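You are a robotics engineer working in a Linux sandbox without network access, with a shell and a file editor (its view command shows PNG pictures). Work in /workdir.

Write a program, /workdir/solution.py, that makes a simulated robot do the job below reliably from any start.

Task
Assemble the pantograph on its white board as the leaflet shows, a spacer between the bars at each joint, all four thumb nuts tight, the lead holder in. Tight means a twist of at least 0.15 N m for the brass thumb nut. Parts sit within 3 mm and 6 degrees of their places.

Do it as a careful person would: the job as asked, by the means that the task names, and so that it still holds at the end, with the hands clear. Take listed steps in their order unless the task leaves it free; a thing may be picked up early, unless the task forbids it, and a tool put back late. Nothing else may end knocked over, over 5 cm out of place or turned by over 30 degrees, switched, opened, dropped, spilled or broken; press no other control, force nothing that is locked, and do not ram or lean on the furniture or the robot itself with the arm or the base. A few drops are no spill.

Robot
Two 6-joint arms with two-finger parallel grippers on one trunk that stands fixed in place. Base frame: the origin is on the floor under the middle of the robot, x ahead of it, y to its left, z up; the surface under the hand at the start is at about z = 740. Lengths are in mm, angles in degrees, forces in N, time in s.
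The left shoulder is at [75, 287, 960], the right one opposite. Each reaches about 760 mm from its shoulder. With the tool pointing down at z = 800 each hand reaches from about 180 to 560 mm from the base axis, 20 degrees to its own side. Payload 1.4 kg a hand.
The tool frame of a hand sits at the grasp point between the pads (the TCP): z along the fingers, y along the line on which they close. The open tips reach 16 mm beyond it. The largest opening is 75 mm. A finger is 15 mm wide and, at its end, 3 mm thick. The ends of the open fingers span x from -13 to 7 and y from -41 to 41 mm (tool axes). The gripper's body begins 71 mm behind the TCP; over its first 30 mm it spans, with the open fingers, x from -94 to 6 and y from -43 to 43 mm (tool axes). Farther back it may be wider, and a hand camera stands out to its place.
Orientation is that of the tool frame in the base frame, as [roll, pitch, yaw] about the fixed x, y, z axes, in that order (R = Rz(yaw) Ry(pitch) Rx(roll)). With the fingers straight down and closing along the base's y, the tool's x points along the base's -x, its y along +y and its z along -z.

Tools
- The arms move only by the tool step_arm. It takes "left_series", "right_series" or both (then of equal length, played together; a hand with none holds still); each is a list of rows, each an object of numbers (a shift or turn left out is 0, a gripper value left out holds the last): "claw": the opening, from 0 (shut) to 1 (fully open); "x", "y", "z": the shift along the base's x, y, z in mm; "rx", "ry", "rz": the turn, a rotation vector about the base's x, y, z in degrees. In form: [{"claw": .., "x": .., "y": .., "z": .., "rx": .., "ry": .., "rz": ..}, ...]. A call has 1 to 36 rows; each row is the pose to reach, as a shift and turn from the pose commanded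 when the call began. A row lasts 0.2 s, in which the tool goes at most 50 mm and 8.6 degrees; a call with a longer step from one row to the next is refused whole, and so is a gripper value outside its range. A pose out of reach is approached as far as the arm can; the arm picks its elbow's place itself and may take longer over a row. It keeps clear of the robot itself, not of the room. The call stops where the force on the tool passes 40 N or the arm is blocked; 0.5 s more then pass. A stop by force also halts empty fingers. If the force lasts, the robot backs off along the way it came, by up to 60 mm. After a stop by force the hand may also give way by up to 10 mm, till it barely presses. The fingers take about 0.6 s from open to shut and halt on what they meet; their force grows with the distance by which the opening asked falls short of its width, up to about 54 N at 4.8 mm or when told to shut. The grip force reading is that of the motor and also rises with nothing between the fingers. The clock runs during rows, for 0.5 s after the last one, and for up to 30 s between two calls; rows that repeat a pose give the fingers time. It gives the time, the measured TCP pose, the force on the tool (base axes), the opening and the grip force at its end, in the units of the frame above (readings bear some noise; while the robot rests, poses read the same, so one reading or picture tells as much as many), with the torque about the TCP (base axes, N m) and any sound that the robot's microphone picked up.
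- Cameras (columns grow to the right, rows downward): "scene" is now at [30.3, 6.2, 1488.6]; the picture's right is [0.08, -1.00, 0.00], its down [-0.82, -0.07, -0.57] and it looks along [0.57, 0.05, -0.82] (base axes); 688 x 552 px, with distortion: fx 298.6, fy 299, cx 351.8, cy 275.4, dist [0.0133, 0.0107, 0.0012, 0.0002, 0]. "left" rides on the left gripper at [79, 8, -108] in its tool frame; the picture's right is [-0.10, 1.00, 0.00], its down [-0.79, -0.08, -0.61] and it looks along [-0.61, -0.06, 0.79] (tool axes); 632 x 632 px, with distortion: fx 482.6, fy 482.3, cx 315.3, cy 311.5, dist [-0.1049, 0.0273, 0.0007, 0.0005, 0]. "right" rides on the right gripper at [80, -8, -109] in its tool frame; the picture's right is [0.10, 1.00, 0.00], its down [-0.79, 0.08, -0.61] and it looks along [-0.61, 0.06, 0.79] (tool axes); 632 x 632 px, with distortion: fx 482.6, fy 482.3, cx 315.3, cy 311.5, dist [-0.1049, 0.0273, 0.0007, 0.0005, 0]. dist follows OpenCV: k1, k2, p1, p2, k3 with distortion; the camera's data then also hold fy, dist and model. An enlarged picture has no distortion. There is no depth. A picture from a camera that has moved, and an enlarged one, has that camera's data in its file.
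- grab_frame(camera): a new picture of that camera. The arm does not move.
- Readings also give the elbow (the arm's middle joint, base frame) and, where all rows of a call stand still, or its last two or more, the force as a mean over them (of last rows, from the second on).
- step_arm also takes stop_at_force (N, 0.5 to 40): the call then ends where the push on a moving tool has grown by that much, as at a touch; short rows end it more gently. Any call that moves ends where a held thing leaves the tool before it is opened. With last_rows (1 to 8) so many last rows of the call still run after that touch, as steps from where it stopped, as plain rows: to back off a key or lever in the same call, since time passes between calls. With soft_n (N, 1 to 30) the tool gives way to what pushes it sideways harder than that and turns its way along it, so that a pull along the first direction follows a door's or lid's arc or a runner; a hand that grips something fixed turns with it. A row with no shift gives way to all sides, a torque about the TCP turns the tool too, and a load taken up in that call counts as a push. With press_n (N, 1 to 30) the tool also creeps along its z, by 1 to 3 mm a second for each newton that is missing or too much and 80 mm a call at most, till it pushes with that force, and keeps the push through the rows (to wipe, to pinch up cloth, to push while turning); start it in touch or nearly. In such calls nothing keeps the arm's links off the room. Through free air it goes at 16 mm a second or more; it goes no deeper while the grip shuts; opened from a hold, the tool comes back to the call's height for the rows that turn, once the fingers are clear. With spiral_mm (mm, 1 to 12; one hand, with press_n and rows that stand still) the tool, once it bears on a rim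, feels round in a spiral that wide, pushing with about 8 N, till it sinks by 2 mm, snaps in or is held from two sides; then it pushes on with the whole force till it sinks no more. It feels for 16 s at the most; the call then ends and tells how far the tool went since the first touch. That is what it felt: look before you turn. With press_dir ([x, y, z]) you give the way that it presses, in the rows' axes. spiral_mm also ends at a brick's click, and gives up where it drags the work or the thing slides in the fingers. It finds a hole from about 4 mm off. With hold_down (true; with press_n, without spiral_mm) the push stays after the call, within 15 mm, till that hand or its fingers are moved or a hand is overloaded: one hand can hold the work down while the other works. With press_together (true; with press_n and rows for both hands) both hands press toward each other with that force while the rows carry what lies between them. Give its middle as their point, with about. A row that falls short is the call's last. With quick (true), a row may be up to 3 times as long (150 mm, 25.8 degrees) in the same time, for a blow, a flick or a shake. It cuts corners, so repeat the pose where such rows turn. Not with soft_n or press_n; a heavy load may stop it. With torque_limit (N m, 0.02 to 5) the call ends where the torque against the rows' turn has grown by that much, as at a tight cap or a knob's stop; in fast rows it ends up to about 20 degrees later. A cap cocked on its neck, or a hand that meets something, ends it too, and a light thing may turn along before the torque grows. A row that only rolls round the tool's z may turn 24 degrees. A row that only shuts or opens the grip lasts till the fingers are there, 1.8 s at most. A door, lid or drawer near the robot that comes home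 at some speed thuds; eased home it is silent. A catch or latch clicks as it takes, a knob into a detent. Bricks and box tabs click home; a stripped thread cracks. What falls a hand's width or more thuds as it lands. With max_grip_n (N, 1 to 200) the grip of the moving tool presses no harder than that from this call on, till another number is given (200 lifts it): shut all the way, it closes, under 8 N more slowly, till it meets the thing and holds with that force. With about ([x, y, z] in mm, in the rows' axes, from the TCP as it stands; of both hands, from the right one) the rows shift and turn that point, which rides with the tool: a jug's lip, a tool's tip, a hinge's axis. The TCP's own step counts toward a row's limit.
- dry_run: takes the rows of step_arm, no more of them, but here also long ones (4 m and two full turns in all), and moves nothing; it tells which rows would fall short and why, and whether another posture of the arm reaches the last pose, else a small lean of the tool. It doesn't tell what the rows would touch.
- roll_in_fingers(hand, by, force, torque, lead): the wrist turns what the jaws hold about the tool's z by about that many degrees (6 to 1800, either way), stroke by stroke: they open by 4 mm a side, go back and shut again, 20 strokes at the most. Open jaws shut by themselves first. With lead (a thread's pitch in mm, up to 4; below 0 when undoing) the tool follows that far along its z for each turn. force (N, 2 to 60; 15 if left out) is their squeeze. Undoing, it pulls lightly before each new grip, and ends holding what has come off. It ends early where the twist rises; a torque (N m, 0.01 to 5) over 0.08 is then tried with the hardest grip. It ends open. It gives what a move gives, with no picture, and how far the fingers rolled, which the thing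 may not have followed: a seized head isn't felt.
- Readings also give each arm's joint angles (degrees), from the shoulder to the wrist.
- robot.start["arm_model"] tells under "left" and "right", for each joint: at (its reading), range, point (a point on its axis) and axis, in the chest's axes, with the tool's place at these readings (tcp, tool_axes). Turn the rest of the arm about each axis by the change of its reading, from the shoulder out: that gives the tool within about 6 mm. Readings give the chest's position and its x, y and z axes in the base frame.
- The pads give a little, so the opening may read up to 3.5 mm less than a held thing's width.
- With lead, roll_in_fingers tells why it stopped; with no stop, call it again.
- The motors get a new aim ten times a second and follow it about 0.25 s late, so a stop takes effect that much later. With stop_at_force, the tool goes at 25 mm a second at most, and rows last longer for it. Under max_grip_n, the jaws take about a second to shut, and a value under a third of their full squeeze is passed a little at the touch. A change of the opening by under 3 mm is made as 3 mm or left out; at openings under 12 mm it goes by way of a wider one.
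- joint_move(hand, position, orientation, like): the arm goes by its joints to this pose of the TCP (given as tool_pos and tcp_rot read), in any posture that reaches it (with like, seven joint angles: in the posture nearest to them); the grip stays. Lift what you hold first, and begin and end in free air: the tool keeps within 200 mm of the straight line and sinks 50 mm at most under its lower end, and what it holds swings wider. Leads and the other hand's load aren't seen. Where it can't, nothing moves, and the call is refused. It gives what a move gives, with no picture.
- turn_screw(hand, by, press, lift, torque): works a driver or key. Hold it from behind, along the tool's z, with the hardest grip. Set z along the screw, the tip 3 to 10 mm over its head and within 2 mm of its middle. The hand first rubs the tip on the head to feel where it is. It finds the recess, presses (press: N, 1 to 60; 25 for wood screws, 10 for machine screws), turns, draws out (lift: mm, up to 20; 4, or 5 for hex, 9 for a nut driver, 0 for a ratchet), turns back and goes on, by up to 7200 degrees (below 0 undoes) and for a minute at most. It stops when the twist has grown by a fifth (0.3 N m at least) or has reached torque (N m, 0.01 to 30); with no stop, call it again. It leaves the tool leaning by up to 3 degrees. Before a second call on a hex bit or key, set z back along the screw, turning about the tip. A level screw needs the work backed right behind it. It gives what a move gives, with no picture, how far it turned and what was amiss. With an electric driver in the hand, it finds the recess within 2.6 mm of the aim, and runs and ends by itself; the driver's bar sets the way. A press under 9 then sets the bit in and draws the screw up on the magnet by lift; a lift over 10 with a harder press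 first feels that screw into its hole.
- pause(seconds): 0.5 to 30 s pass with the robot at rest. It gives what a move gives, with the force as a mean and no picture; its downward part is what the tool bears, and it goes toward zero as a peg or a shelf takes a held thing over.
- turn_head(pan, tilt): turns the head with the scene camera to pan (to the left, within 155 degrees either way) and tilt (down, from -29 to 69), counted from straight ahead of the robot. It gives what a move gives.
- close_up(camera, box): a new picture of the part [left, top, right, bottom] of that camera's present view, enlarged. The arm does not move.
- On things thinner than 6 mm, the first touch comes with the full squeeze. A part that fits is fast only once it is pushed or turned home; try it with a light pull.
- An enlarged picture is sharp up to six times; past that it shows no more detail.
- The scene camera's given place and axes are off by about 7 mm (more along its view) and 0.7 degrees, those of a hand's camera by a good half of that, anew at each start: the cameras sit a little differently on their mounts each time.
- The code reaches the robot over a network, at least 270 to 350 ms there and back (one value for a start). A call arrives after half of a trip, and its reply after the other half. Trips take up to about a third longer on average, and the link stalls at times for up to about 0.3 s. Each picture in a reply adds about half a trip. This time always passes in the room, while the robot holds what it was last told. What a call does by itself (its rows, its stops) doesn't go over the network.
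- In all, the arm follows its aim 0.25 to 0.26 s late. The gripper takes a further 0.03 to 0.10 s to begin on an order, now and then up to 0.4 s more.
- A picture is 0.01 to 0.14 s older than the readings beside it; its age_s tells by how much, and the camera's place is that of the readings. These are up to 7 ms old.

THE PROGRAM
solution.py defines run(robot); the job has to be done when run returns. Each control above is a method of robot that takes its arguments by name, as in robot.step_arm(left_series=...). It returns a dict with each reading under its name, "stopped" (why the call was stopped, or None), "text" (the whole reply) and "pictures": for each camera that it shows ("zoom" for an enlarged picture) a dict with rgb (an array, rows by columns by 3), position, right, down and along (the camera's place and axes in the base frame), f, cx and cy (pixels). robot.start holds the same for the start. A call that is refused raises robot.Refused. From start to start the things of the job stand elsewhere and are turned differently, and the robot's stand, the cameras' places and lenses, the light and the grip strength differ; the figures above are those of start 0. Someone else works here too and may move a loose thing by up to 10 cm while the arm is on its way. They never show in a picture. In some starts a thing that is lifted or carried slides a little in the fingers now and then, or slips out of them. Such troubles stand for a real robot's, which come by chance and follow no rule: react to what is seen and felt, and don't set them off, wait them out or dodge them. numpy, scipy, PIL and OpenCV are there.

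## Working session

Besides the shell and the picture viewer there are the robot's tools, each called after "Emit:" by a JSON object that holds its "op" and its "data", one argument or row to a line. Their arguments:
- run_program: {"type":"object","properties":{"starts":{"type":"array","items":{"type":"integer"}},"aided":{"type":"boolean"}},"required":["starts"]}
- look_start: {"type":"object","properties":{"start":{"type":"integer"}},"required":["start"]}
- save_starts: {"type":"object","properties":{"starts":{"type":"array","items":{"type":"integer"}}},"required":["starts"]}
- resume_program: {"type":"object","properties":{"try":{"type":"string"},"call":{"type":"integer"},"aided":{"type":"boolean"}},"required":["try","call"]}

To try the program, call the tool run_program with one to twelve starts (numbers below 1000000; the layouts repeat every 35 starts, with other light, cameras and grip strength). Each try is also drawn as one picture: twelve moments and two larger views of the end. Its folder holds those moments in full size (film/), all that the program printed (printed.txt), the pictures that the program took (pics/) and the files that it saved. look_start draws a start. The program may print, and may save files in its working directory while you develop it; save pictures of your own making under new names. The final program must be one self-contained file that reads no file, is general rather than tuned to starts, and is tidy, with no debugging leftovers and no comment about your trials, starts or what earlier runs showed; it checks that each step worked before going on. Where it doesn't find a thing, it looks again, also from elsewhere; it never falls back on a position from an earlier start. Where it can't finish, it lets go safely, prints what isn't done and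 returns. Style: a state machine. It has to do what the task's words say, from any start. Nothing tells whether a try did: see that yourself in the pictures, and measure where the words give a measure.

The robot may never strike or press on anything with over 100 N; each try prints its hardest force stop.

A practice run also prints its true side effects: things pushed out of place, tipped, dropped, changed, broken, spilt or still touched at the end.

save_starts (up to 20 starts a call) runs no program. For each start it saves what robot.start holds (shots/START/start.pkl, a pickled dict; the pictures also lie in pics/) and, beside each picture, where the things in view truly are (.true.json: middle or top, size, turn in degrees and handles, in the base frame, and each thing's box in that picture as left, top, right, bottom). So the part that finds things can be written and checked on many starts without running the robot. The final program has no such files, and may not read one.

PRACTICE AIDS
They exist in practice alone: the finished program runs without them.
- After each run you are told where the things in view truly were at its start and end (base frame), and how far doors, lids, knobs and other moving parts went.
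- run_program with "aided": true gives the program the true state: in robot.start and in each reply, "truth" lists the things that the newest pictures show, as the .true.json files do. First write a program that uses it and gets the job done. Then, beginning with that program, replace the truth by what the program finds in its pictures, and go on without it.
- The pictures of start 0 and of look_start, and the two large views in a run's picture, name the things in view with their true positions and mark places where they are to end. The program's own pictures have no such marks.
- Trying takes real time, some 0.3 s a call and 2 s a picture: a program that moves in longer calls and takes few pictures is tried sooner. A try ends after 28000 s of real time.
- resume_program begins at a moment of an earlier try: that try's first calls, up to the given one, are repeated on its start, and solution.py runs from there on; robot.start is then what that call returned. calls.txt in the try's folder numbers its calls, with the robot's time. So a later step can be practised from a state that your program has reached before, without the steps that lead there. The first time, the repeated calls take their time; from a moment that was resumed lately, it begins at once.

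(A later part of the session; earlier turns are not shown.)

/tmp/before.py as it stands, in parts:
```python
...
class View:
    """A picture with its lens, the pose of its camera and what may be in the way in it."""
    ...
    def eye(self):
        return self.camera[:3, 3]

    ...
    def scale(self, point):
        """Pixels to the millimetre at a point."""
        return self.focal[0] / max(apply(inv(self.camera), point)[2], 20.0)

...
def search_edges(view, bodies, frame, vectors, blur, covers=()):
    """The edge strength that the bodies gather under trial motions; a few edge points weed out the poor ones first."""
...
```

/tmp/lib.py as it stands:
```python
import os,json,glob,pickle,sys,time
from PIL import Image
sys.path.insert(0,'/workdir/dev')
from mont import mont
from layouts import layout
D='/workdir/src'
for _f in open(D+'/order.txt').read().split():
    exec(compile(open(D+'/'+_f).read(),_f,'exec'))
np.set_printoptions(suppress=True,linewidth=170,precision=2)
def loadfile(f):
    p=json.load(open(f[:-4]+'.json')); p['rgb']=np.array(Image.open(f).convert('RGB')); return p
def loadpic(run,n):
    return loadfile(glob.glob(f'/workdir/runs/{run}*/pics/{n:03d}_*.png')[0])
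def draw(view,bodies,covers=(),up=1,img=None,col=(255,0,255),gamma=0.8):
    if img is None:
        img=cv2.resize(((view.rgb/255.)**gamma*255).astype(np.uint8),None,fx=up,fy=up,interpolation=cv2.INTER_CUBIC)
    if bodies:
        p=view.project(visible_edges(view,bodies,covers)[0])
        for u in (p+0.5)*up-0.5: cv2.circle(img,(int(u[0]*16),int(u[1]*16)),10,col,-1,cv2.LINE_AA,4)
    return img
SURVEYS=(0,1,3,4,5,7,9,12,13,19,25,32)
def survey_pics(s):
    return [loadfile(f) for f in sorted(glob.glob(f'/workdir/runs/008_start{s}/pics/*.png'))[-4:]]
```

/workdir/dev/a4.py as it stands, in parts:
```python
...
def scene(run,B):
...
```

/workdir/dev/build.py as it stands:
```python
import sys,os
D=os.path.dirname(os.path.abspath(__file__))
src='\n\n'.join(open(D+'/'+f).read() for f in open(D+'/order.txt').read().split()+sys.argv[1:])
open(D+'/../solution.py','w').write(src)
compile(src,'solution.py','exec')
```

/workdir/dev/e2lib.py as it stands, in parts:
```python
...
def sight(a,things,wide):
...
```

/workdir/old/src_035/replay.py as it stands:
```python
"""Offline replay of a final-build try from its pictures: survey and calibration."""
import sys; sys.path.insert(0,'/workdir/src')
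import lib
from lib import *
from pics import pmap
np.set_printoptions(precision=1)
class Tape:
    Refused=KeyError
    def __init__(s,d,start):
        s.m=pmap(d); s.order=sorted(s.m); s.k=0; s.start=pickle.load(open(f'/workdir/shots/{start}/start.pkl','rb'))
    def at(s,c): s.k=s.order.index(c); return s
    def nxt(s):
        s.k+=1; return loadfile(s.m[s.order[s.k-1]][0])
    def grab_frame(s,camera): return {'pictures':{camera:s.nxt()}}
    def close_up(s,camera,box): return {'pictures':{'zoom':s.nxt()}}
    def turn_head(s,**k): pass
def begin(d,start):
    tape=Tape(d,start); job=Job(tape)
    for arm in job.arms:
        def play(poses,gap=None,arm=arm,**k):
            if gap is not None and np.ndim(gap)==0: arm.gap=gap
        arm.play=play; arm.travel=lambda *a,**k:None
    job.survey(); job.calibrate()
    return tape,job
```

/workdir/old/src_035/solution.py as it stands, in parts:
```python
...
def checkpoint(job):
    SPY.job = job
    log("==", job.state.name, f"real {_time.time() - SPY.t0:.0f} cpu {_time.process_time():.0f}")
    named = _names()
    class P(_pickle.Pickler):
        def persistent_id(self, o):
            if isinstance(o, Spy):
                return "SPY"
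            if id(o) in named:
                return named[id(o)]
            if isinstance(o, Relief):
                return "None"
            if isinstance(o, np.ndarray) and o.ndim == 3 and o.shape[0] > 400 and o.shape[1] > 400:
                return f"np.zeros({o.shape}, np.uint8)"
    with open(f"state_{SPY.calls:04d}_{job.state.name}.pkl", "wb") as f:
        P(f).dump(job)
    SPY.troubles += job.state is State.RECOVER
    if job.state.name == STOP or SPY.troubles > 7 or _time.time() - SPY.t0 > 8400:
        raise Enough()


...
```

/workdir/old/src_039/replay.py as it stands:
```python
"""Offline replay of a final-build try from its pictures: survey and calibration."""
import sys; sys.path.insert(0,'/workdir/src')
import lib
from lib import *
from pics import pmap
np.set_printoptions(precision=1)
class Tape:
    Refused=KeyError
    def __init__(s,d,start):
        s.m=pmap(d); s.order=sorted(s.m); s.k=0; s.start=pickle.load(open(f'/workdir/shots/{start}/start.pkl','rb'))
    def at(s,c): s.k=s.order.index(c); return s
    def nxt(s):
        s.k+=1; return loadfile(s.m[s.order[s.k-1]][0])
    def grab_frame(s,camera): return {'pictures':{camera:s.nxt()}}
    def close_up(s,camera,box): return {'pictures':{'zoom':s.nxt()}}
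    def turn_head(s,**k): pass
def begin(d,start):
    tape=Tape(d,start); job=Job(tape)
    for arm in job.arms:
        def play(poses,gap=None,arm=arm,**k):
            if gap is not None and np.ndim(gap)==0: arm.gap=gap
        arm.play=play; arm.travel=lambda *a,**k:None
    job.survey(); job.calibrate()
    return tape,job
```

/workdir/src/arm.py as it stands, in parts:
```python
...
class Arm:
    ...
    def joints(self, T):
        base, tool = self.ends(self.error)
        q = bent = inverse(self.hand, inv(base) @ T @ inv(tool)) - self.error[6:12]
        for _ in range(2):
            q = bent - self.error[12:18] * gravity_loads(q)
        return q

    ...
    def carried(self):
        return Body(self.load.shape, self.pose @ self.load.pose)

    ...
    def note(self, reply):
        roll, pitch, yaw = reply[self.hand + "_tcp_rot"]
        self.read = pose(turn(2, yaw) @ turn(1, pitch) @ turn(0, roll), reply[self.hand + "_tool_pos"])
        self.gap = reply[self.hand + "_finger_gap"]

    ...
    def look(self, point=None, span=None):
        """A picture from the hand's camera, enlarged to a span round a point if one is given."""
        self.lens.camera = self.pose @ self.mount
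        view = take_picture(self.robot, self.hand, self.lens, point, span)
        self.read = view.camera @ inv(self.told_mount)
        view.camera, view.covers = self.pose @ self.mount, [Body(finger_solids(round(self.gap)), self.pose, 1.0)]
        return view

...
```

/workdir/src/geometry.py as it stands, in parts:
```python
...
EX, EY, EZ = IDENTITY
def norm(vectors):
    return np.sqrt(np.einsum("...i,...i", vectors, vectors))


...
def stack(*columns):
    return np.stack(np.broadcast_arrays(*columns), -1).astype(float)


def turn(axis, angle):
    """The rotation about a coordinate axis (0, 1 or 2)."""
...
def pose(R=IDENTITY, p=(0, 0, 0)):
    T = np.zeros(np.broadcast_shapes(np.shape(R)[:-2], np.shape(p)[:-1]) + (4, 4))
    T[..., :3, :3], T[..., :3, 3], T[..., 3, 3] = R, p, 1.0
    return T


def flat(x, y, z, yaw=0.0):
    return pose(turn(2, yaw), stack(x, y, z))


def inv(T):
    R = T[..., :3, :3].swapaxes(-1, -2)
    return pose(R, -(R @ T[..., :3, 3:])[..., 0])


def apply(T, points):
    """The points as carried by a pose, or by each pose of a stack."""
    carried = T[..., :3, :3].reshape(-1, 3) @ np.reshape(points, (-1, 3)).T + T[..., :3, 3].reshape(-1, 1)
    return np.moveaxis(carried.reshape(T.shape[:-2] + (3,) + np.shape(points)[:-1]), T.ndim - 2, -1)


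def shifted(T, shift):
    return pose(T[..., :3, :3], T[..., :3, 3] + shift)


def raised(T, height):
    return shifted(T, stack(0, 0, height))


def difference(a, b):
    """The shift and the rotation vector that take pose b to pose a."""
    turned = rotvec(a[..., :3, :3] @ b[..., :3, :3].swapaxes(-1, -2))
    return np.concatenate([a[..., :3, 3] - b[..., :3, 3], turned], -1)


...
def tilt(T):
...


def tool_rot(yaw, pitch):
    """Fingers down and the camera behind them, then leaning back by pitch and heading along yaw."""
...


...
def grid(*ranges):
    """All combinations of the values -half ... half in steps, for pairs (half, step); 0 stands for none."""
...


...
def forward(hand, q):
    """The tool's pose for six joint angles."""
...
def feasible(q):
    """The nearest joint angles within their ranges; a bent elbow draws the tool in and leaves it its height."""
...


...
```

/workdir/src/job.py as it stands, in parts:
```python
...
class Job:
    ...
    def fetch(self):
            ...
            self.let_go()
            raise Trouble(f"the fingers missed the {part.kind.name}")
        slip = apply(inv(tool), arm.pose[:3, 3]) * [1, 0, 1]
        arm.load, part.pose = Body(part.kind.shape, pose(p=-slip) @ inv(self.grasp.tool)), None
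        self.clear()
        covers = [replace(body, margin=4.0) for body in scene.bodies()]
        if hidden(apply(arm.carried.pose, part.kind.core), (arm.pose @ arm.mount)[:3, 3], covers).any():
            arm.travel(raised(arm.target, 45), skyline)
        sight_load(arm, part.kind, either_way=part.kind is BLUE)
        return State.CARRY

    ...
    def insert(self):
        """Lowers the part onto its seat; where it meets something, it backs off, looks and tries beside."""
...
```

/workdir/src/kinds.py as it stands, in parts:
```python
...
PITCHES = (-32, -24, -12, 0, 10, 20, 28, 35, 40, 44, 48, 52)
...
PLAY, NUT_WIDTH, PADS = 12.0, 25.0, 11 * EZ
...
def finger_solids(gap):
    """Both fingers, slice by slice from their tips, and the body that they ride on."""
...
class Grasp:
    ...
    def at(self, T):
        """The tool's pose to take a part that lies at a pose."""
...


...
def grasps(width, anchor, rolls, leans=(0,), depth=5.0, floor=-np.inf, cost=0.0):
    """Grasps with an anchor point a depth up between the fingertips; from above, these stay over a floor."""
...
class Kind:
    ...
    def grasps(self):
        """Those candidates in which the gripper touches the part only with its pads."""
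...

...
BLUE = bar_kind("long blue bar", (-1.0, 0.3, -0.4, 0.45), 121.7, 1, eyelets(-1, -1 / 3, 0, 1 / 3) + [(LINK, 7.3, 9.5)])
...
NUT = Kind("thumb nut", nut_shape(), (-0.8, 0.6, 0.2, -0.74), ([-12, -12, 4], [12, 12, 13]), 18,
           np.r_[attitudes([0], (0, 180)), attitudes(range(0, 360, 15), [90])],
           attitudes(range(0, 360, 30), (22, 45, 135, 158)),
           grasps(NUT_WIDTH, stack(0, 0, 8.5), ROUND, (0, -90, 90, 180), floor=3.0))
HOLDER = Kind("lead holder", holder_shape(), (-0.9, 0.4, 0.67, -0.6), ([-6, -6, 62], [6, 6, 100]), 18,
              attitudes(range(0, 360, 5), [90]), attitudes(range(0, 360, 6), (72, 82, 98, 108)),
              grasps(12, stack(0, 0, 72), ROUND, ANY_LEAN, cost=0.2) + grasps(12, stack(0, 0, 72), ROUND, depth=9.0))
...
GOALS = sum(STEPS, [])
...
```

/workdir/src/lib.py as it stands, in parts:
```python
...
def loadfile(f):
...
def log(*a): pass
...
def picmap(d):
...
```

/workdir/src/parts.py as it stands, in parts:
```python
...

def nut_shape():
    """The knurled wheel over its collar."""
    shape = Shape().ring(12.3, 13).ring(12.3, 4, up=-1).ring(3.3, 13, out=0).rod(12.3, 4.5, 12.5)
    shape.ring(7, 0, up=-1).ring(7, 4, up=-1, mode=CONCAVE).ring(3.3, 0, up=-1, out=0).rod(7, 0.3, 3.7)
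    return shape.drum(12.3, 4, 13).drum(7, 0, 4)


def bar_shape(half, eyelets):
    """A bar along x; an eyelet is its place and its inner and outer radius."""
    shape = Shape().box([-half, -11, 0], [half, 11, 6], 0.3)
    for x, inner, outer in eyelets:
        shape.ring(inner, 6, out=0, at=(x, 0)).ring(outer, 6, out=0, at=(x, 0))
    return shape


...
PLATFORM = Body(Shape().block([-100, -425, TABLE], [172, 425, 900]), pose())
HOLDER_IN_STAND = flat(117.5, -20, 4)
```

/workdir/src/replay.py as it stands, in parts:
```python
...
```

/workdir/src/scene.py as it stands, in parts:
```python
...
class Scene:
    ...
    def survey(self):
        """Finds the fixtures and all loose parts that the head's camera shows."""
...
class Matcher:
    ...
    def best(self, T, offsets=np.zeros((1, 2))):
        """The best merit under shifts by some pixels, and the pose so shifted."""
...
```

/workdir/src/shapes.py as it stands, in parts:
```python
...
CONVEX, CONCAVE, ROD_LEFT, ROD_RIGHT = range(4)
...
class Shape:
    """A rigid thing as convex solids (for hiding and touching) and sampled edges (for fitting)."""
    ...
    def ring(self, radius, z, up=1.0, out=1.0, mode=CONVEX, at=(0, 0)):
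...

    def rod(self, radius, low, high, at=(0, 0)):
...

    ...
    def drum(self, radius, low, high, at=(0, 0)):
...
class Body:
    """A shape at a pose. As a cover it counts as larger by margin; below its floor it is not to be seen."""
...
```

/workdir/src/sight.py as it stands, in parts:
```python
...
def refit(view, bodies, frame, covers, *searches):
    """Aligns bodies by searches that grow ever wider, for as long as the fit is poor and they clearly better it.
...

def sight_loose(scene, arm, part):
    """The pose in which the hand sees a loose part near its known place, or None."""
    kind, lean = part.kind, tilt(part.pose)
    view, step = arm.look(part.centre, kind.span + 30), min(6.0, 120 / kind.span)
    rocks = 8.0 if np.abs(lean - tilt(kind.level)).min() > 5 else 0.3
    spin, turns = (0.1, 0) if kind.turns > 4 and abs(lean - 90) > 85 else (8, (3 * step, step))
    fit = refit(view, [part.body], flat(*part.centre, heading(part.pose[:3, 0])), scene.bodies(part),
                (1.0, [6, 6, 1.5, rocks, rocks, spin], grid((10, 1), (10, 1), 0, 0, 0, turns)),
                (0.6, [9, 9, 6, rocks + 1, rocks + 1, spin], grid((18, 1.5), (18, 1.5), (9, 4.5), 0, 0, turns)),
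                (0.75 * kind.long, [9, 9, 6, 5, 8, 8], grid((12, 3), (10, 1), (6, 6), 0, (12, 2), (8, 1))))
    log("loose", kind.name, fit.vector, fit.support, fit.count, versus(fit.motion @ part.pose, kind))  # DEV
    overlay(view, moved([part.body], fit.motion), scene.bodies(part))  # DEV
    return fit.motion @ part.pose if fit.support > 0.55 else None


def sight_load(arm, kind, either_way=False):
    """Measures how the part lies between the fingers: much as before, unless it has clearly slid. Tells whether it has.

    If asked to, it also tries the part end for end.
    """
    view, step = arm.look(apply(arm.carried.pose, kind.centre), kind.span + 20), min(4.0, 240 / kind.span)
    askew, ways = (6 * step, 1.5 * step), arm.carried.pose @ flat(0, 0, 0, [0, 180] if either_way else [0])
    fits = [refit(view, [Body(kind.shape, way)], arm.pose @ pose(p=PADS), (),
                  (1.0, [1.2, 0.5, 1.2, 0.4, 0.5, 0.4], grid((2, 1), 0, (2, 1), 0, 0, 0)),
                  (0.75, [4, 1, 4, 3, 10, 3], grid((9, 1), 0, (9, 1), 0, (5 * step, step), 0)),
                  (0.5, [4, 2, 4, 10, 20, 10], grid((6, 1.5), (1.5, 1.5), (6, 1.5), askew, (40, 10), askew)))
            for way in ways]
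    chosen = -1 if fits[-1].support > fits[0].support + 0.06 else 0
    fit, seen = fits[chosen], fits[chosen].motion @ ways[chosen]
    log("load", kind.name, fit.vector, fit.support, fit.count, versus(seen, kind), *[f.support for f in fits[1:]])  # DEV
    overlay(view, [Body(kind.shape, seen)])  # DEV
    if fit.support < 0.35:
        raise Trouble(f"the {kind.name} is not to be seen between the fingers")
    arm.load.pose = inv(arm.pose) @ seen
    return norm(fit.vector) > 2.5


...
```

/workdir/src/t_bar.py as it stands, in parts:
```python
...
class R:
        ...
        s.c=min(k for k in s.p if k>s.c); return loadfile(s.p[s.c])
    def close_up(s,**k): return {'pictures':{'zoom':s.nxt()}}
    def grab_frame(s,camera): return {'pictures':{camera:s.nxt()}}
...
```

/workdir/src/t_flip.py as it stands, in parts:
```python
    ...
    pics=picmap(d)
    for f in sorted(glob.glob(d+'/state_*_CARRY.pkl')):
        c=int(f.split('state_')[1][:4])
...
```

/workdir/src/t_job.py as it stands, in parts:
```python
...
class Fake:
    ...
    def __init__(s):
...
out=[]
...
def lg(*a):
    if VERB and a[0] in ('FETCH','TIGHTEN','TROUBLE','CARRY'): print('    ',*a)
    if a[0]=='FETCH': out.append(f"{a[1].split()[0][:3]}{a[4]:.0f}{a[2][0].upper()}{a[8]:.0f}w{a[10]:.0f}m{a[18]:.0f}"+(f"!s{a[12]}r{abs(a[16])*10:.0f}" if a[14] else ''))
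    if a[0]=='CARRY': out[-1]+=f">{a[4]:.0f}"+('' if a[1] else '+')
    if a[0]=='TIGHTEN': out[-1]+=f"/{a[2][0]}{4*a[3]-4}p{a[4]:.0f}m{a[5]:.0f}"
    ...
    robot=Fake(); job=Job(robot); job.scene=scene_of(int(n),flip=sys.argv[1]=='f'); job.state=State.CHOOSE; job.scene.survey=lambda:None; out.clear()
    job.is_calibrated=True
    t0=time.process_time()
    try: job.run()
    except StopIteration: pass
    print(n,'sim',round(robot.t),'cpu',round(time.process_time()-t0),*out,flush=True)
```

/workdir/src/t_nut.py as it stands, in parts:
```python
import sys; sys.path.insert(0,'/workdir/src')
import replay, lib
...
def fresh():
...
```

View /tmp/m.png

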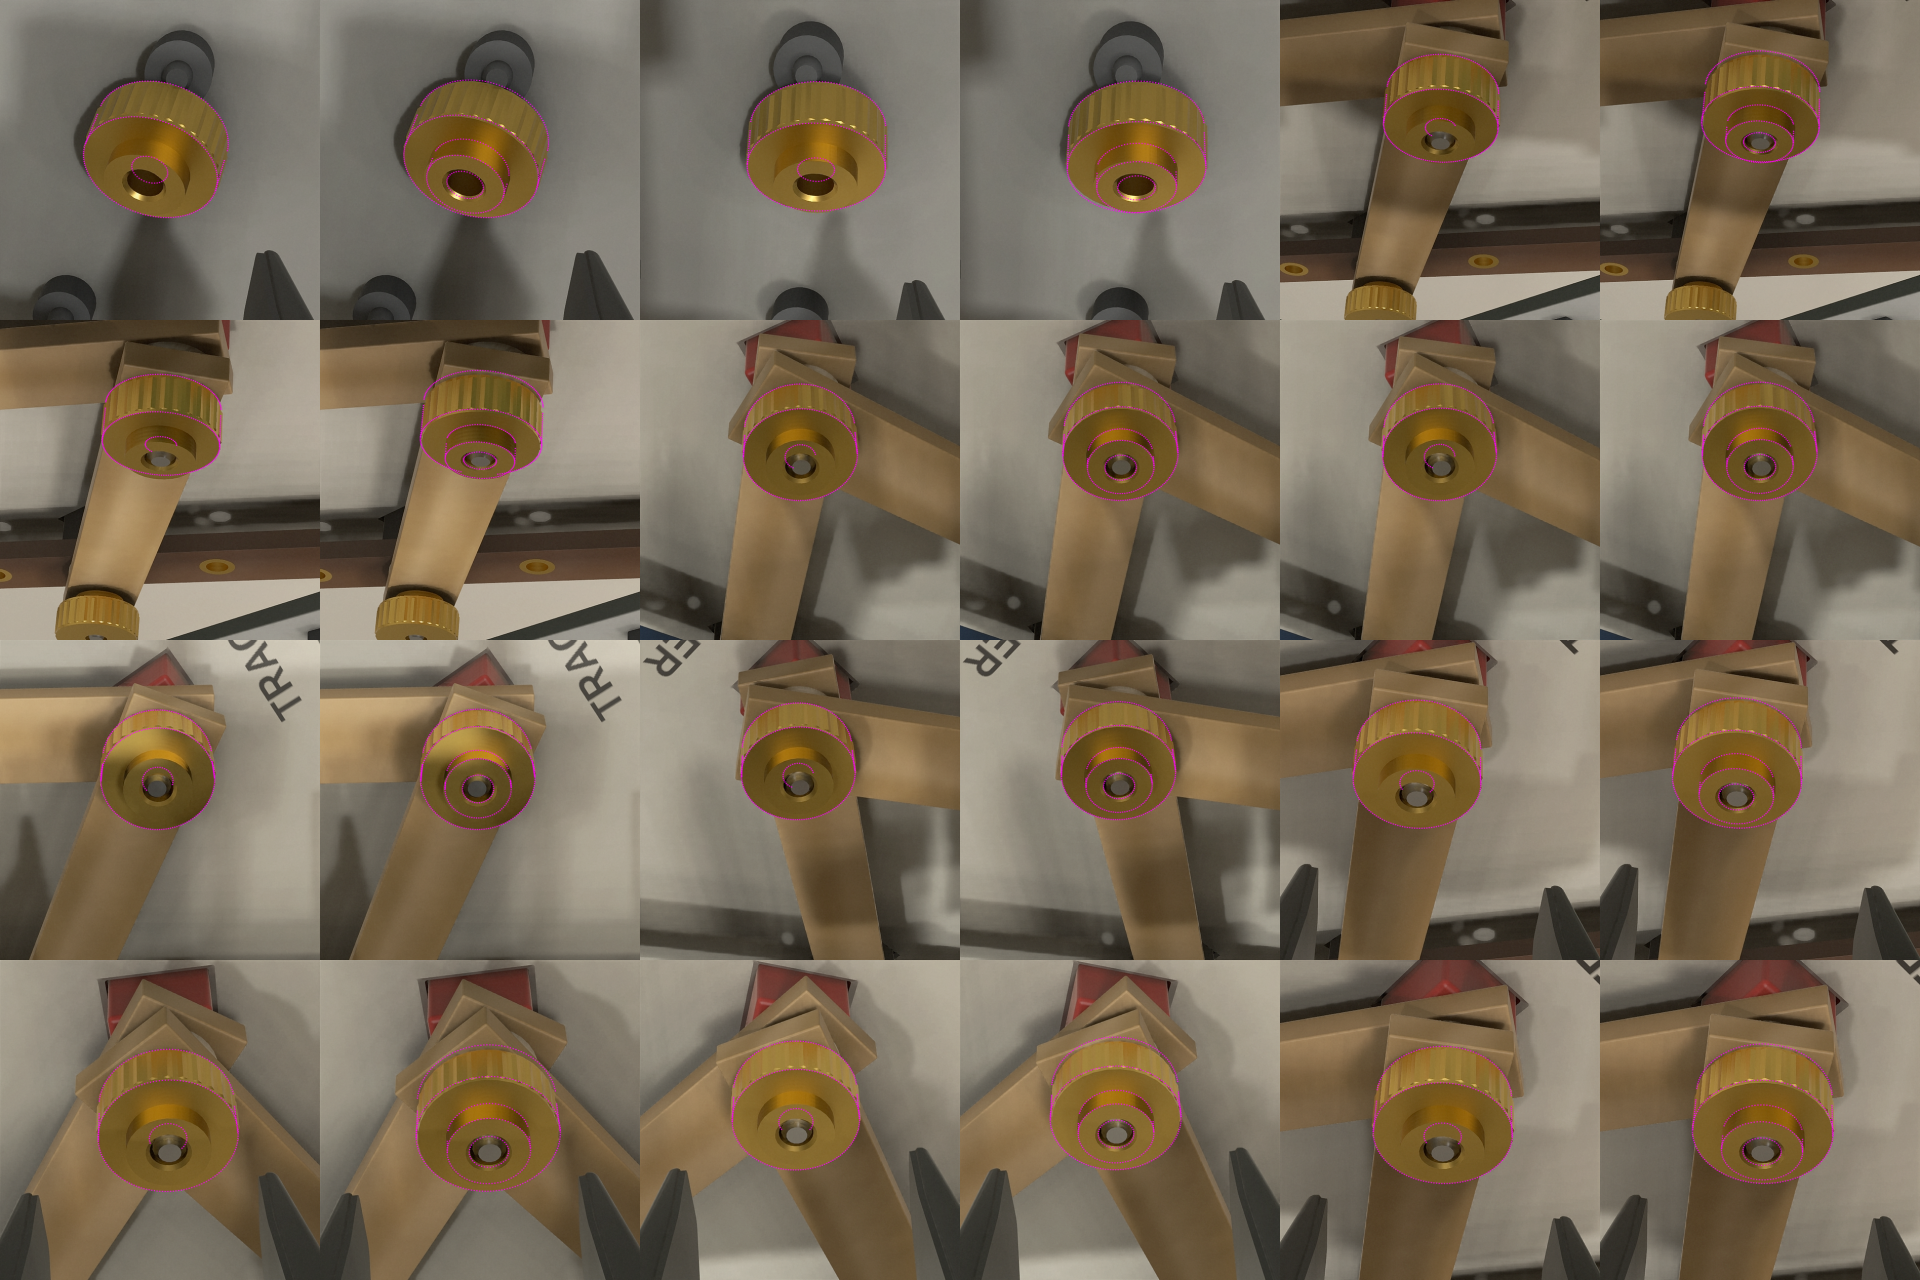

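```bash
cd /workdir; cat > src/t_nut3.py <<'EOF'
"""Collects (view, wheel pose, is it as posed) for nuts."""
import sys; sys.path.insert(0,'/workdir/src')
from t_nut import *
data=[]
tape,job=fresh(); tape.at(740); job.scene.survey(); sc=job.scene; nut=sc.parts[-2]
def grab(fn,*a,**k):
    got=[]; lib.overlay=lambda view,b,cov=(),**k: got.append((view,b[0].pose)); fn(*a,**k); v,T=got[-1]
    return dict(rgb=v.rgb,camera=v.camera,focal=v.focal,centre=v.centre,dist=v.dist,fingers=v.covers[0].pose,T=T)
def loose(c,h,T,gap,flipped):
    arm=job.arms[h]; arm.gap=gap; nut.pose=T; tape.at(c)
    data.append(dict(grab(sight_loose,sc,arm,nut),gap=gap,flipped=flipped,name=f'193 {c}'))
T=nut.pose
for c in (746,748): loose(c,1,T,37,True)
for c,h in ((803,1),(806,1),(876,0),(879,0),(909,0),(944,0),(947,0),(981,0),(822,1),(825,0),(1161,0),(1164,1)):
    loose(c,h,flat(444,54.5,782),37 if c in(822,825,1161,1164) else 75,True)
for c,h in ((753,1),(755,1),(768,1),(779,1),(1169,1),(1171,1),(832,0),(896,0),(927,0),(963,0)):
    if c not in tape.m: print('no',c); continue
    arm=job.arms[h]; arm.gap=23.6; best=None
    tape.at(c); arm.look(np.zeros(3),50)
    for pitch in (0,10,20,30,40,50):
        g=grasps(NUT_WIDTH, stack(0, 0, 8.5), [0], floor=3.0)[PITCHES.index(min(PITCHES,key=lambda p:abs(p-pitch)))]
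        arm.load=Body(NUT.shape,inv(g.tool)); tape.at(c); rec=[]; lib.log=lambda *a: rec.append(a)
        try: r=grab(sight_load,arm,NUT)
        except Trouble: continue
        if best is None or rec[-1][3]>best[0]: best=(rec[-1][3],r)
    print(c,best[0]); data.append(dict(best[1],gap=23.6,flipped=True,name=f'193 {c} hand'))
lib.log=lambda *a:None
class U(pickle.Unpickler):
    def persistent_load(self,key): return None if key=='SPY' else eval(key,vars(lib))
for d2 in sorted(glob.glob('/workdir/runs/036_start*')):
    m=picmap(d2); n=0
    for f in sorted(glob.glob(d2+'/state_*_CARRY.pkl')):
        j=U(open(f,'rb')).load()
        if j.part.kind is not NUT: continue
        N=int(os.path.basename(f).split('_')[1]); cs=sorted(c for c in m if c<=N)[-2:]
        class R:
            def close_up(s,camera,box): return {'pictures':{'zoom':loadfile(m[s.c])}}
        r=R(); arm=j.arm; arm.robot=r; r.c=cs[1]; arm.lens.rgb=np.zeros((632,632,3),np.uint8)
        data.append(dict(grab(sight_load,arm,NUT),gap=arm.gap,flipped=False,name=f'{d2[-3:]} {cs[1]} hand'))
        f0=[g for g in sorted(glob.glob(d2+'/state_*_FETCH.pkl')) if int(os.path.basename(g).split('_')[1])<cs[0]][-1]
        j0=U(open(f0,'rb')).load(); r.c=cs[0]; arm.gap=37
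        data.append(dict(grab(sight_loose,j0.scene,arm,j0.part),gap=37,flipped=False,name=f'{d2[-3:]} {cs[0]}'))
pickle.dump(data,open('/tmp/nuts.pkl','wb')); print(len(data))
EOF
time python3 src/t_nut3.py
```

```text
753 0.658008658008658
755 0.6495726495726496
768 0.6837606837606838
779 0.6680851063829787
1169 0.7230046948356808
1171 0.7183098591549296
832 0.821256038647343
896 0.8133971291866029
927 0.855072463768116
963 0.8292682926829268
112
real	0m51.926s
user	0m51.271s
sys	0m1.263s
```

```bash
cd /workdir; cat > src/t_nut4.py <<'EOF'
import sys; sys.path.insert(0,'/workdir/src')
import lib
from lib import *
data=pickle.load(open('/tmp/nuts.pkl','rb'))
FLIP=pose(turn(0,180),17*EZ)
def V(d): return View(d['rgb'],d['camera'],d['focal'],d['centre'],d['dist'],[Body(finger_solids(round(d['gap'])),d['fingers'],1.0)])
def sh(f):
    s=f(Shape()); return s.drum(12.3,4,13).drum(7,0,4)
def score(v,shape,T,blur=0.2):
    return search_edges(v,[Body(shape,T)],T,np.zeros((1,6)),max(1.0,blur*v.scale(T[:3,3])))[0]
inv_=[d for d in data if d['flipped']]; up=[d for d in data if not d['flipped']]
def show(name,shape,flip,blur=0.2):
    a=[score(V(d),shape,d['T']@(FLIP if flip else np.eye(4)),blur) for d in inv_]; b=[score(V(d),shape,d['T']@(FLIP if flip else np.eye(4)),blur) for d in up]
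    print(name,'inverted',np.percentile(a,[0,10,50,90,100]),'upright',np.percentile(b,[0,10,50,90,100])); return np.array(a),np.array(b)
if __name__=='__main__':
  for r in (3.0,3.3): show(f'hole {r}',sh(lambda s:s.ring(r,13,out=0)),False)
  for r in (7,7.5,8):
    show(f'base {r}',sh(lambda s:s.ring(r,4,up=-1,mode=CONCAVE)),True); show(f'top {r}',sh(lambda s:s.ring(r,0,up=-1)),True)
  for r in (3.3,4.0): show(f'collar hole {r}',sh(lambda s:s.ring(r,0,up=-1,out=0)),True)
EOF
time python3 src/t_nut4.py
```

```text
hole 3.0 inverted [0.03 0.04 0.09 0.15 0.16] upright [0.28 0.46 0.78 0.84 0.89]
hole 3.3 inverted [0.02 0.04 0.12 0.18 0.22] upright [0.58 0.71 0.87 0.89 0.91]
base 7 inverted [0.07 0.11 0.15 0.3  0.35] upright [0.   0.01 0.02 0.05 0.2 ]
top 7 inverted [0.14 0.16 0.24 0.53 0.58] upright [0.01 0.04 0.13 0.23 0.38]
base 7.5 inverted [0.33 0.38 0.5  0.6  0.75] upright [0.   0.01 0.02 0.05 0.2 ]
top 7.5 inverted [0.31 0.34 0.44 0.58 0.63] upright [0.01 0.02 0.11 0.26 0.35]
base 8 inverted [0.04 0.06 0.14 0.19 0.28] upright [0.   0.01 0.03 0.06 0.2 ]
top 8 inverted [0.06 0.08 0.23 0.31 0.35] upright [0.01 0.03 0.12 0.25 0.32]
collar hole 3.3 inverted [0.08 0.13 0.25 0.4  0.45] upright [0.01 0.02 0.07 0.25 0.45]
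collar hole 4.0 inverted [0.1  0.47 0.6  0.71 0.73] upright [0.01 0.01 0.04 0.3  0.43]
real	0m39.651s
user	0m34.432s
sys	0m5.697s
```

```bash
cd /workdir; python3 - <<'EOF'
p='src/parts.py'; s=open(p).read()
old=s[s.index("def nut_shape"):s.index("def bar_shape")]
new='''def nut_faces():
    """The edges in which a nut's faces differ: the hole in its plain top, and the collar under its wheel."""
    shape = Shape().ring(3.3, 13, out=0).ring(4, 0, up=-1, out=0).ring(7.5, 0, up=-1, out=0)
    return shape.drum(12.3, 4, 13).drum(7, 0, 4)


def nut_shape():
    return nut_faces().ring(12.3, 13).ring(12.3, 4, up=-1).rod(12.3, 4.5, 12.5)


'''
s=s.replace(old,new)
s=s.replace("HOLDER_IN_STAND = flat(117.5, -20, 4)","HOLDER_IN_STAND = flat(117.5, -20, 4)\nNUT_FACES, NUT_OVER = nut_faces(), pose(turn(0, 180), 17 * EZ)")
open(p,'w').write(s)
p='src/sight.py'; s=open(p).read()
s=s.replace('''def sight_loose(scene, arm, part):''','''def true_way_up(view, kind, T):
    """A fitted pose, turned over if it is that of a nut whose faces show it to lie the other way up."""
    if kind is not NUT:
        return T
    blur, still = max(1.0, 0.2 * view.scale(T[:3, 3])), np.zeros((1, 6))
    as_is, over = (search_edges(view, [Body(NUT_FACES, way)], way, still, blur)[0] for way in (T, T @ NUT_OVER))
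    log("    way up", tilt(T), as_is, over)  # DEV
    return T @ NUT_OVER if over > as_is + 0.1 else T


def sight_loose(scene, arm, part):''')
s=s.replace("    return fit.motion @ part.pose if fit.support > 0.55 else None","    return true_way_up(view, kind, fit.motion @ part.pose) if fit.support > 0.55 else None")
s=s.replace('''def sight_load(arm, kind, either_way=False):
    """Measures how the part lies between the fingers: much as before, unless it has clearly slid. Tells whether it has.

    If asked to, it also tries the part end for end.
    """''','''def sight_load(arm, kind, is_new=False):
    """Measures how the part lies between the fingers: much as before, unless it has clearly slid. Tells whether it has.

    Of a new load it also makes sure which end of the blue bar, or which face of a nut, is which.
    """''')
s=s.replace("    askew, ways = (6 * step, 1.5 * step), arm.carried.pose @ flat(0, 0, 0, [0, 180] if either_way else [0])",
"    askew, ways = (6 * step, 1.5 * step), arm.carried.pose @ flat(0, 0, 0, [0, 180] if is_new and kind is BLUE else [0])")
s=s.replace("    arm.load.pose = inv(arm.pose) @ seen\n","    arm.load.pose = inv(arm.pose) @ (true_way_up(view, kind, seen) if is_new else seen)\n")
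open(p,'w').write(s)
p='src/job.py'; s=open(p).read()
s=s.replace("sight_load(arm, part.kind, either_way=part.kind is BLUE)","sight_load(arm, part.kind, is_new=True)")
open(p,'w').write(s)
EOF
awk 'length>120 && !/# DEV/' src/parts.py src/sight.py src/job.py
cat > src/t_nut5.py <<'EOF'
import sys; sys.path.insert(0,'/workdir/src')
from t_nut4 import *
for name,ds in (('inverted',inv_),('upright',up)):
    rows=[]
    for d in ds:
        v=V(d); rec=[]; lib.log=lambda *a: rec.append(a)
        true=d['T']@(NUT_OVER if d['flipped'] else np.eye(4)); row=[]
        for T in (true,true@NUT_OVER):
            T=shifted(T,[1.0,-0.7,0.5])
            fit=refit(v,[Body(NUT.shape,T)],flat(*apply(T,NUT.centre)),(),(1.0,[6,6,1.5,.3,.3,.1],grid((10,1),(10,1),0,0,0,0)))
            R=true_way_up(v,NUT,fit.motion@T); a=rec[-1]
            row+=[fit.support,a[2]-a[3],float(R[:3,2]@true[:3,2]>0),norm(apply(R,NUT.centre)-apply(true,NUT.centre))]
        rows.append(row)
        if d['flipped'] or min(row[2],row[6])<1: print(d['name'],np.array(row))
    print(name,len(ds)); print(np.percentile(rows,[0,10,50,100],axis=0))
EOF
time python3 src/t_nut5.py; sed -n '/def scene_of/,/^if/p' src/t_plan.py
```

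```text
193 746 [ 0.89  0.36  1.    0.05  0.82 -0.36  1.    0.02]
193 748 [ 0.89  0.46  1.    0.12  0.82 -0.46  1.    0.08]
193 803 [ 0.83  0.34  1.    0.14  0.76 -0.33  1.    0.01]
193 806 [ 0.86  0.49  1.    0.09  0.75 -0.5   1.    0.04]
193 876 [ 0.85  0.32  1.    0.01  0.8  -0.32  1.    0.03]
193 879 [ 0.8   0.25  1.    0.01  0.81 -0.26  1.    0.05]
193 909 [ 0.87  0.35  1.    0.01  0.82 -0.35  1.    0.03]
193 944 [ 0.84  0.16  1.    0.02  0.8  -0.17  1.    0.06]
193 947 [ 0.82  0.36  1.    0.06  0.75 -0.36  1.    0.17]
193 981 [ 0.88  0.35  1.    0.01  0.82 -0.36  1.    0.03]
193 822 [ 0.84  0.31  1.    0.06  0.84 -0.31  1.    0.01]
193 825 [ 0.92  0.44  1.    0.07  0.83 -0.44  1.    0.02]
193 1161 [ 0.86  0.41  1.    0.07  0.84 -0.41  1.    0.  ]
193 1164 [ 0.8   0.31  1.    0.09  0.78 -0.31  1.    0.03]
193 753 hand [ 0.94  0.46  1.    0.21  0.7  -0.46  1.    0.01]
193 755 hand [ 0.47  0.36  1.    6.18  0.65 -0.13  1.    0.09]
193 768 hand [ 0.94  0.46  1.    0.26  0.7  -0.46  1.    0.01]
193 779 hand [ 0.94  0.48  1.    0.35  0.69 -0.47  1.    0.01]
193 1169 hand [ 0.9   0.53  1.    0.19  0.72 -0.53  1.    0.02]
193 1171 hand [ 0.89  0.51  1.    0.18  0.72 -0.51  1.    0.02]
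193 832 hand [ 0.97  0.44  1.    0.06  0.82 -0.44  1.    0.02]
193 896 hand [ 0.95  0.39  1.    0.04  0.81 -0.4   1.    0.1 ]
193 927 hand [ 0.96  0.37  1.    0.02  0.86 -0.37  1.    0.01]
193 963 hand [ 0.94  0.41  1.    0.04  0.83 -0.42  1.    0.02]
inverted 24
[[ 0.47  0.16  1.    0.01  0.65 -0.53  1.    0.  ]
 [ 0.81  0.31  1.    0.01  0.7  -0.49  1.    0.01]
 [ 0.88  0.38  1.    0.06  0.81 -0.38  1.    0.02]
 [ 0.97  0.53  1.    6.18  0.86 -0.13  1.    0.17]]
upright 88
[[ 0.86  0.49  1.    0.    0.3  -0.87  1.    0.  ]
 [ 0.91  0.6   1.    0.01  0.51 -0.82  1.    0.01]
 [ 0.95  0.73  1.    0.08  0.59 -0.72  1.    0.1 ]
 [ 1.    0.87  1.    0.29  0.71 -0.24  1.    3.17]]
def scene_of(n,flip=0,seed=0):
    sc=Scene(None); rng=np.random.default_rng(seed+n)
    if os.path.exists(f'/tmp/scene{n}.pkl') and not seed:
        sc.board,m,sc.leaflet,sc.front,ps=pickle.load(open(f'/tmp/scene{n}.pkl','rb'))
        sc.mats={RACK:m[0],STANDS:m[1]}
        for p,T in zip(sc.parts,ps): p.pose=T
        return sc
    L=layout(n); g=lambda nm:[t for t in L if t['name']==nm]
    b=g('pantograph board')[0]; br=g('long brown bar')[0]['centre']
    sc.board=flat(*b['centre'][:2],BOARD_TOP,b['yaw']+90)
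    sc.mats={RACK:flat(br[0],br[1]+30,MAT_TOP),STANDS:flat(br[0],br[1]-590,MAT_TOP)}
    sc.leaflet=flat(br[0]+200,br[1]-285,TABLE); sc.front=br[0]-197
    for nm,k in NAMES.items():
        ps=sc.loose(k)
        if k is NUT:
            for p,y in zip(ps,(90,35,-20,-75)): p.pose=sc.mats[STANDS]@flat(-105,y,0)
            continue
        if k is SPACER:
            for p,y in zip(ps,(90,35,-20,-75)): p.pose=sc.mats[STANDS]@flat(-25,y,8)
            continue
        for p,t in zip(ps,g(nm)):
            s=k.shape.skin; c=(s.min(0)+s.max(0))/2
            Rm=turn(2,t['yaw']+(180*flip if k is BLUE else 0)) if t['tilt']<3 else turn(2,rng.uniform(0,360))@turn(1,90)
            p.pose=pose(Rm,np.array(t['centre'])-Rm@c)
            if t['tilt']>3: p.pose=raised(p.pose,-sc.ground().clearance(p.pose[None],s)[0])
    return sc
def plan(n,flip=0,seed=0,verb=False):
    sc=scene_of(n,flip,seed); arms=[Arm(R,h) for h in SIDE]; out=[]; t0=time.time(); hops=0
    for goal in GOALS[:int(os.environ.get('N',99))]:
        routes=[Route(sc,arms,p,goal) for p in sc.loose(goal.kind) if p.pose is not None]
        routes.sort(key=lambda r:r.pick(False)[0])
        for r in routes:
            c,arm,gr=r.pick()
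            if np.isfinite(c): break
        s=goal.kind.name.split()[1 if goal.kind in (BLUE,BROWN,PALE,NUT,HOLDER) else 0][:3]+':'
        if not np.isfinite(c):
            s+='FAIL('+('pick' if not np.isfinite(r.efforts(r.part.pose[None])).any() else 'goal' if not np.isfinite(r.holding).any() else 'route')+')'
        else:
          s+=f'{c:.0f}'
          for _ in range(6):
            c,arm,gr=r.pick()
            arm.load=Body(goal.kind.shape,inv(gr.tool))
            T,done=r.place(arm,gr.width); hops+=1
            s+=arm.hand[0].upper()+f'{180-tilt(r.part.pose@gr.tool):.0f}>{180-tilt(T@gr.tool):.0f}'
            if verb: print(goal.name,arm.hand,r.part.centre,tilt(r.part.pose),'->',apply(T,goal.kind.centre),tilt(T),heading(T[:3,0]),'grasp',gr.tool[:3,3],gr.width,'margins',arm.margin(r.part.pose@gr.tool),arm.margin(T@gr.tool))
            r.part.pose=T
            if done: break
          else: s+='LOOP'
        r.part.pose=sc.board@goal.seat; r.part.goal=goal
        if goal.kind is NUT:
            try:
                a,tools=plan_strokes(sc,arms,r.part,arm); s+=f'/{a.hand[0]}{4*len(tools)-4}p{180-tilt(tools[0]):.0f}r{a.paces(sc.board@goal.seat@tools).sum():.0f}'
            except Trouble: s+='/NOTURN'
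        out.append(s)
    print(n,f't{time.time()-t0:.0f} hops{hops}',*out,flush=True)
if __name__=='__main__':
real	0m36.268s
user	0m33.986s
sys	0m2.707s
```

```bash
cd /workdir; python3 - <<'EOF'
s=open('src/t_job.py').read()
s=s.replace("job.is_calibrated=True\n","""job.is_calibrated=True
    sc=job.scene; nuts=sc.loose(NUT)
    for p,g in zip(sc.parts,GOALS):
        if p is nuts[-1] or p.kind is HOLDER: continue
        p.goal=g; p.pose=sc.board@g.seat; p.tight=True
    nuts[-1].pose=raised(nuts[-1].pose@NUT_OVER,-4)
""")
s=s.replace("""if a[0]=='CARRY': out[-1]+=f">{a[4]:.0f}"+('' if a[1] else '+')""","""if a[0]=='CARRY': out[-1]+=f">{a[4]:.0f}"+('' if a[1] else f'+t{tilt(job.rest):.0f}')""")
open('src/t_job2.py','w').write(s)
EOF
time python3 src/t_job2.py q 18 0 3 13 28 7; cp /tmp/j193.pkl cases/j193.pkl
cat > src/st_193.py <<'EOF'
_S = _pickle.load(open('/workdir/cases/j193.pkl', 'rb'))
_live, SPY.start = SPY.start, _pickle.load(open('/workdir/shots/193/start.pkl', 'rb'))
job.__init__(SPY)
SPY.start = _live
job.scene.board, job.scene.correction, job.scene.greys = _S['board'], _S['corr'], dict(_S['greys'])
for _a, (_e, _m) in zip(job.arms, _S['arms']):
    _a.error, _a.mount, _a.parked = _e, _m, True
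    _a.note(_live)
    _a.aim = forward(_a.hand, feasible(_a.joints(pose(tool_rot(62 * _a.side, 10), [180, 525 * _a.side, 975]))))
    log(_a.hand, difference(_a.aim, _a.read))
for _p, _g in zip(job.scene.parts, GOALS[:-2]):
    _p.goal, _p.pose, _p.tight = _g, job.scene.board @ _g.seat, True
job.is_calibrated, job.troubles, job.fewest_open = True, 1, 2
EOF
cat src/build.py; sed -n '736,741p' runs/039_start193/calls.txt
```

```text
18 sim 300 cpu 8 thu17R0w25m46!s0r0>0+t180 thu12R38w25m41!s0r0>53+t90 thu2L45w25m43!s0r2>46/l184p10m26 lea1R28w12m30>28
0 sim 275 cpu 5 thu18R38w25m38!s0r0>53+t90 thu7L41w25m17!s-8r2>50/l184p10m24 lea1R40w12m28>40
3 sim 299 cpu 6 thu17R38w25m38!s0r0>53+t90 thu8R10w25m52!s0r2>10+t90 thu3L49w25m62!s0r2>42/l192p0m26 lea1R35w12m39>35
13 sim 263 cpu 5 thu17L52w25m48!s0r0>38+t90 thu7L44w25m21!s24r0>46/l184p10m26 lea2R44w12m34>44
28 sim 282 cpu 7 thu17R0w25m37!s0r0>0+t180 thu12R52w25m25!s0r0>38+t90 thu3R42w25m37!s0r0>48/r192p0m27 lea0R10w12m32>10
7 sim 293 cpu 7 thu18R0w25m48!s0r0>0+t180 thu13R52w25m39!s0r0>38+t90 thu4L52w25m51!s-8r0>38/l208p12m28 lea0R10w12m27>10
"""build.py final | dev [TRY CALL STATE [code]]"""
import os, sys
D = '/workdir/src/'
text = "\n\n\n".join(open(D + f).read().strip("\n") for f in open(D + 'order.txt').read().split()) + "\n"
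if sys.argv[1] == 'final':
    text = "".join(l for l in text.splitlines(True) if not l.rstrip().endswith("# DEV"))
else:
    a = sys.argv[2:]
    text += "\n\nRESUME = " + repr((a[0], int(a[1]), *a[2:]) if a else None) + f"\nSTOP = {os.environ.get('STOP')!r}\n" + open(D + 'harness.py').read()
compile(text, 'solution.py', 'exec')
open('/workdir/solution.py', 'w').write(text)
print(len(text.splitlines()), 'lines')
736 1583.7 s step_arm
737 1585.0 s step_arm
738 1586.2 s step_arm
739 1591.3 s step_arm
740 1591.7 s grab_frame
741 1592.4 s close_up
real	0m21.006s
user	0m39.741s
sys	0m0.275s
```

```bash
cd /workdir; cp runs/036_start140/state_0000_SURVEY.pkl cases/state_0739_SURVEY.pkl; python3 src/build.py dev ../cases 739 SURVEY /workdir/src/st_193.py
```

```text
2230 lines
```

Emit:
{"op": "resume_program", "data": {
  "try": "039_start193",
  "call": 739,
  "aided": true
}}

```text
start 193: the program crashed; ended at 1591 s after 0 calls; force stops 0; side effects: none; picture: runs/041_start193/film.png
truly, at the start (base frame, mm): pantograph board middle [526.0, 50.0, 763.0], turned -88.0 degrees; long brown bar middle [503.0, 325.0, 764.0], turned 0.0 degrees; short pale bar middle [503.0, 385.0, 764.0], turned 0.0 degrees; long blue bar middle [503.0, 443.0, 764.0], turned 0.0 degrees; short pale bar middle [503.0, 267.0, 764.0], turned 0.0 degrees; black pivot middle [553.0, -175.0, 772.0], turned -82.0 degrees; white spacer middle [478.0, -175.0, 759.0], turned -90.0 degrees; black pivot middle [606.0, -366.0, 772.0], turned 84.0 degrees; white spacer middle [478.0, -230.0, 759.0], turned -90.0 degrees; black pivot middle [682.0, -164.0, 750.0], turned 114.0 degrees; white spacer middle [478.0, -285.0, 759.0], turned -90.0 degrees; red tracer pivot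 middle [534.0, -219.0, 772.0], turned 7.0 degrees; white spacer middle [478.0, -340.0, 759.0], turned -90.0 degrees; green pencil socket middle [514.0, -387.0, 769.0], turned -107.0 degrees; orange lead holder middle [620.0, -285.0, 803.0], turned -90.0 degrees; brass thumb nut middle [398.0, -175.0, 755.0], turned -90.0 degrees
truly, at the end (base frame, mm): pantograph board middle [527.0, 50.0, 763.0], turned -88.0 degrees; long brown bar middle [532.0, 111.0, 771.0], turned -33.0 degrees; short pale bar middle [488.0, 79.0, 781.0], turned 36.0 degrees; long blue bar middle [535.0, -11.0, 781.0], turned -144.0 degrees; short pale bar middle [489.0, 18.0, 771.0], turned -33.0 degrees; black pivot middle [532.0, 111.0, 773.0], turned -89.0 degrees; white spacer middle [623.0, 52.0, 776.0], turned -77.0 degrees; red tracer pivot middle [443.0, 48.0, 773.0], turned 2.0 degrees; green pencil socket middle [447.0, -74.0, 770.0], turned -88.0 degrees; orange lead holder middle [620.0, -285.0, 803.0], turned -90.0 degrees; brass thumb nut middle [624.0, 53.0, 790.0], turned -80.0 degrees; brass thumb nut middle [532.0, 111.0, 790.0], turned -102.0 degrees; brass thumb nut middle [476.0, -215.0, 760.0], turned 175.0 degrees; brass thumb nut middle [535.0, -11.0, 790.0], turned -120.0 degrees; bar board middle [503.0, 355.0, 750.0], turned -90.0 degrees
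Traceback (most recent call last):
  File "solution.py", line 2071, in run
    return resume(robot).run()  # DEV
           ~~~~~~~~~~~~~~~~~^^
  File "solution.py", line 2194, in run
    self.job.run()
    ~~~~~~~~~~~~^^
  File "solution.py", line 1731, in run
    self.state = getattr(self, self.state.name.lower())()
                 ~~~~~~~~~~~~~~~~~~~~~~~~~~~~~~~~~~~~~~^^
  File "solution.py", line 1762, in survey
    self.use(None)
    ~~~~~~~~^^^^^^
  File "solution.py", line 1748, in use
    other.park(self.scene.skyline())
               ~~~~~~~~~~~~~~~~~~^^
  File "solution.py", line 942, in skyline
    return self.ground([part.body for part in self.known()], MAT_TOP + 42 if self.mats else 900.0)
           ~~~~~~~~~~~^^^^^^^^^^^^^^^^^^^^^^^^^^^^^^^^^^^^^^^^^^^^^^^^^^^^^^^^^^^^^^^^^^^^^^^^^^^^
  File "solution.py", line 935, in ground
    return Relief([PLATFORM, *plates, *self.fixtures(), *things], level)
  File "solution.py", line 320, in __init__
    self._draw(solid, body.pose)
    ~~~~~~~~~~^^^^^^^^^^^^^^^^^^
  File "solution.py", line 323, in _draw
    corners = apply(T, solid.corners)[:, :2] - self.LOW
              ~~~~~^^^^^^^^^^^^^^^^^^
  File "solution.py", line 74, in apply
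    carried = T[..., :3, :3].reshape(-1, 3) @ np.reshape(points, (-1, 3)).T + T[..., :3, 3].reshape(-1, 1)
              ~^^^^^^^^^^^^^
TypeError: 'NoneType' object is not subscriptable
```

```bash
cd /workdir; echo "job.scene.survey(); job.state = State.CHOOSE" >> src/st_193.py; STOP=REACH_NUT python3 src/build.py dev ../cases 739 SURVEY /workdir/src/st_193.py; sed -i 's/SPY.troubles > 7 or _time.time() - SPY.t0 > 8400/SPY.troubles > 3 or _time.time() - SPY.t0 > 540/' solution.py; grep -n "SPY.t0 >" solution.py; cat runs/041_start193/log.txt
```

```text
2230 lines
2168:    if job.state.name == STOP or SPY.troubles > 3 or _time.time() - SPY.t0 > 540:
[739 1591s] {'OPENBLAS_NUM_THREADS': '1', 'OMP_NUM_THREADS': '1'} 2
[739 1591s] left [ 0.4  1.5  0.8  0.   0.2 -0.1]
[739 1591s] right [-0.4  0.6  0.6  0.1  0.1 -0.2]
[739 1591s] == SURVEY real 0 cpu 4
[739 1591s] CRASH Traceback (most recent call last):
  File "solution.py", line 2194, in run
    self.job.run()
    ~~~~~~~~~~~~^^
  File "solution.py", line 1731, in run
    self.state = getattr(self, self.state.name.lower())()
                 ~~~~~~~~~~~~~~~~~~~~~~~~~~~~~~~~~~~~~~^^
  File "solution.py", line 1762, in survey
    self.use(None)
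    ~~~~~~~~^^^^^^
  File "solution.py", line 1748, in use
    other.park(self.scene.skyline())
               ~~~~~~~~~~~~~~~~~~^^
  File "solution.py", line 942, in skyline
    return self.ground([part.body for part in self.known()], MAT_TOP + 42 if self.mats else 900.0)
           ~~~~~~~~~~~^^^^^^^^^^^^^^^^^^^^^^^^^^^^^^^^^^^^^^^^^^^^^^^^^^^^^^^^^^^^^^^^^^^^^^^^^^^^
  File "solution.py", line 935, in ground
    return Relief([PLATFORM, *plates, *self.fixtures(), *things], level)
  File "solution.py", line 320, in __init__
    self._draw(solid, body.pose)
    ~~~~~~~~~~^^^^^^^^^^^^^^^^^^
  File "solution.py", line 323, in _draw
    corners = apply(T, solid.corners)[:, :2] - self.LOW
              ~~~~~^^^^^^^^^^^^^^^^^^
  File "solution.py", line 74, in apply
    carried = T[..., :3, :3].reshape(-1, 3) @ np.reshape(points, (-1, 3)).T + T[..., :3, 3].reshape(-1, 1)
              ~^^^^^^^^^^^^^
TypeError: 'NoneType' object is not subscriptable
```

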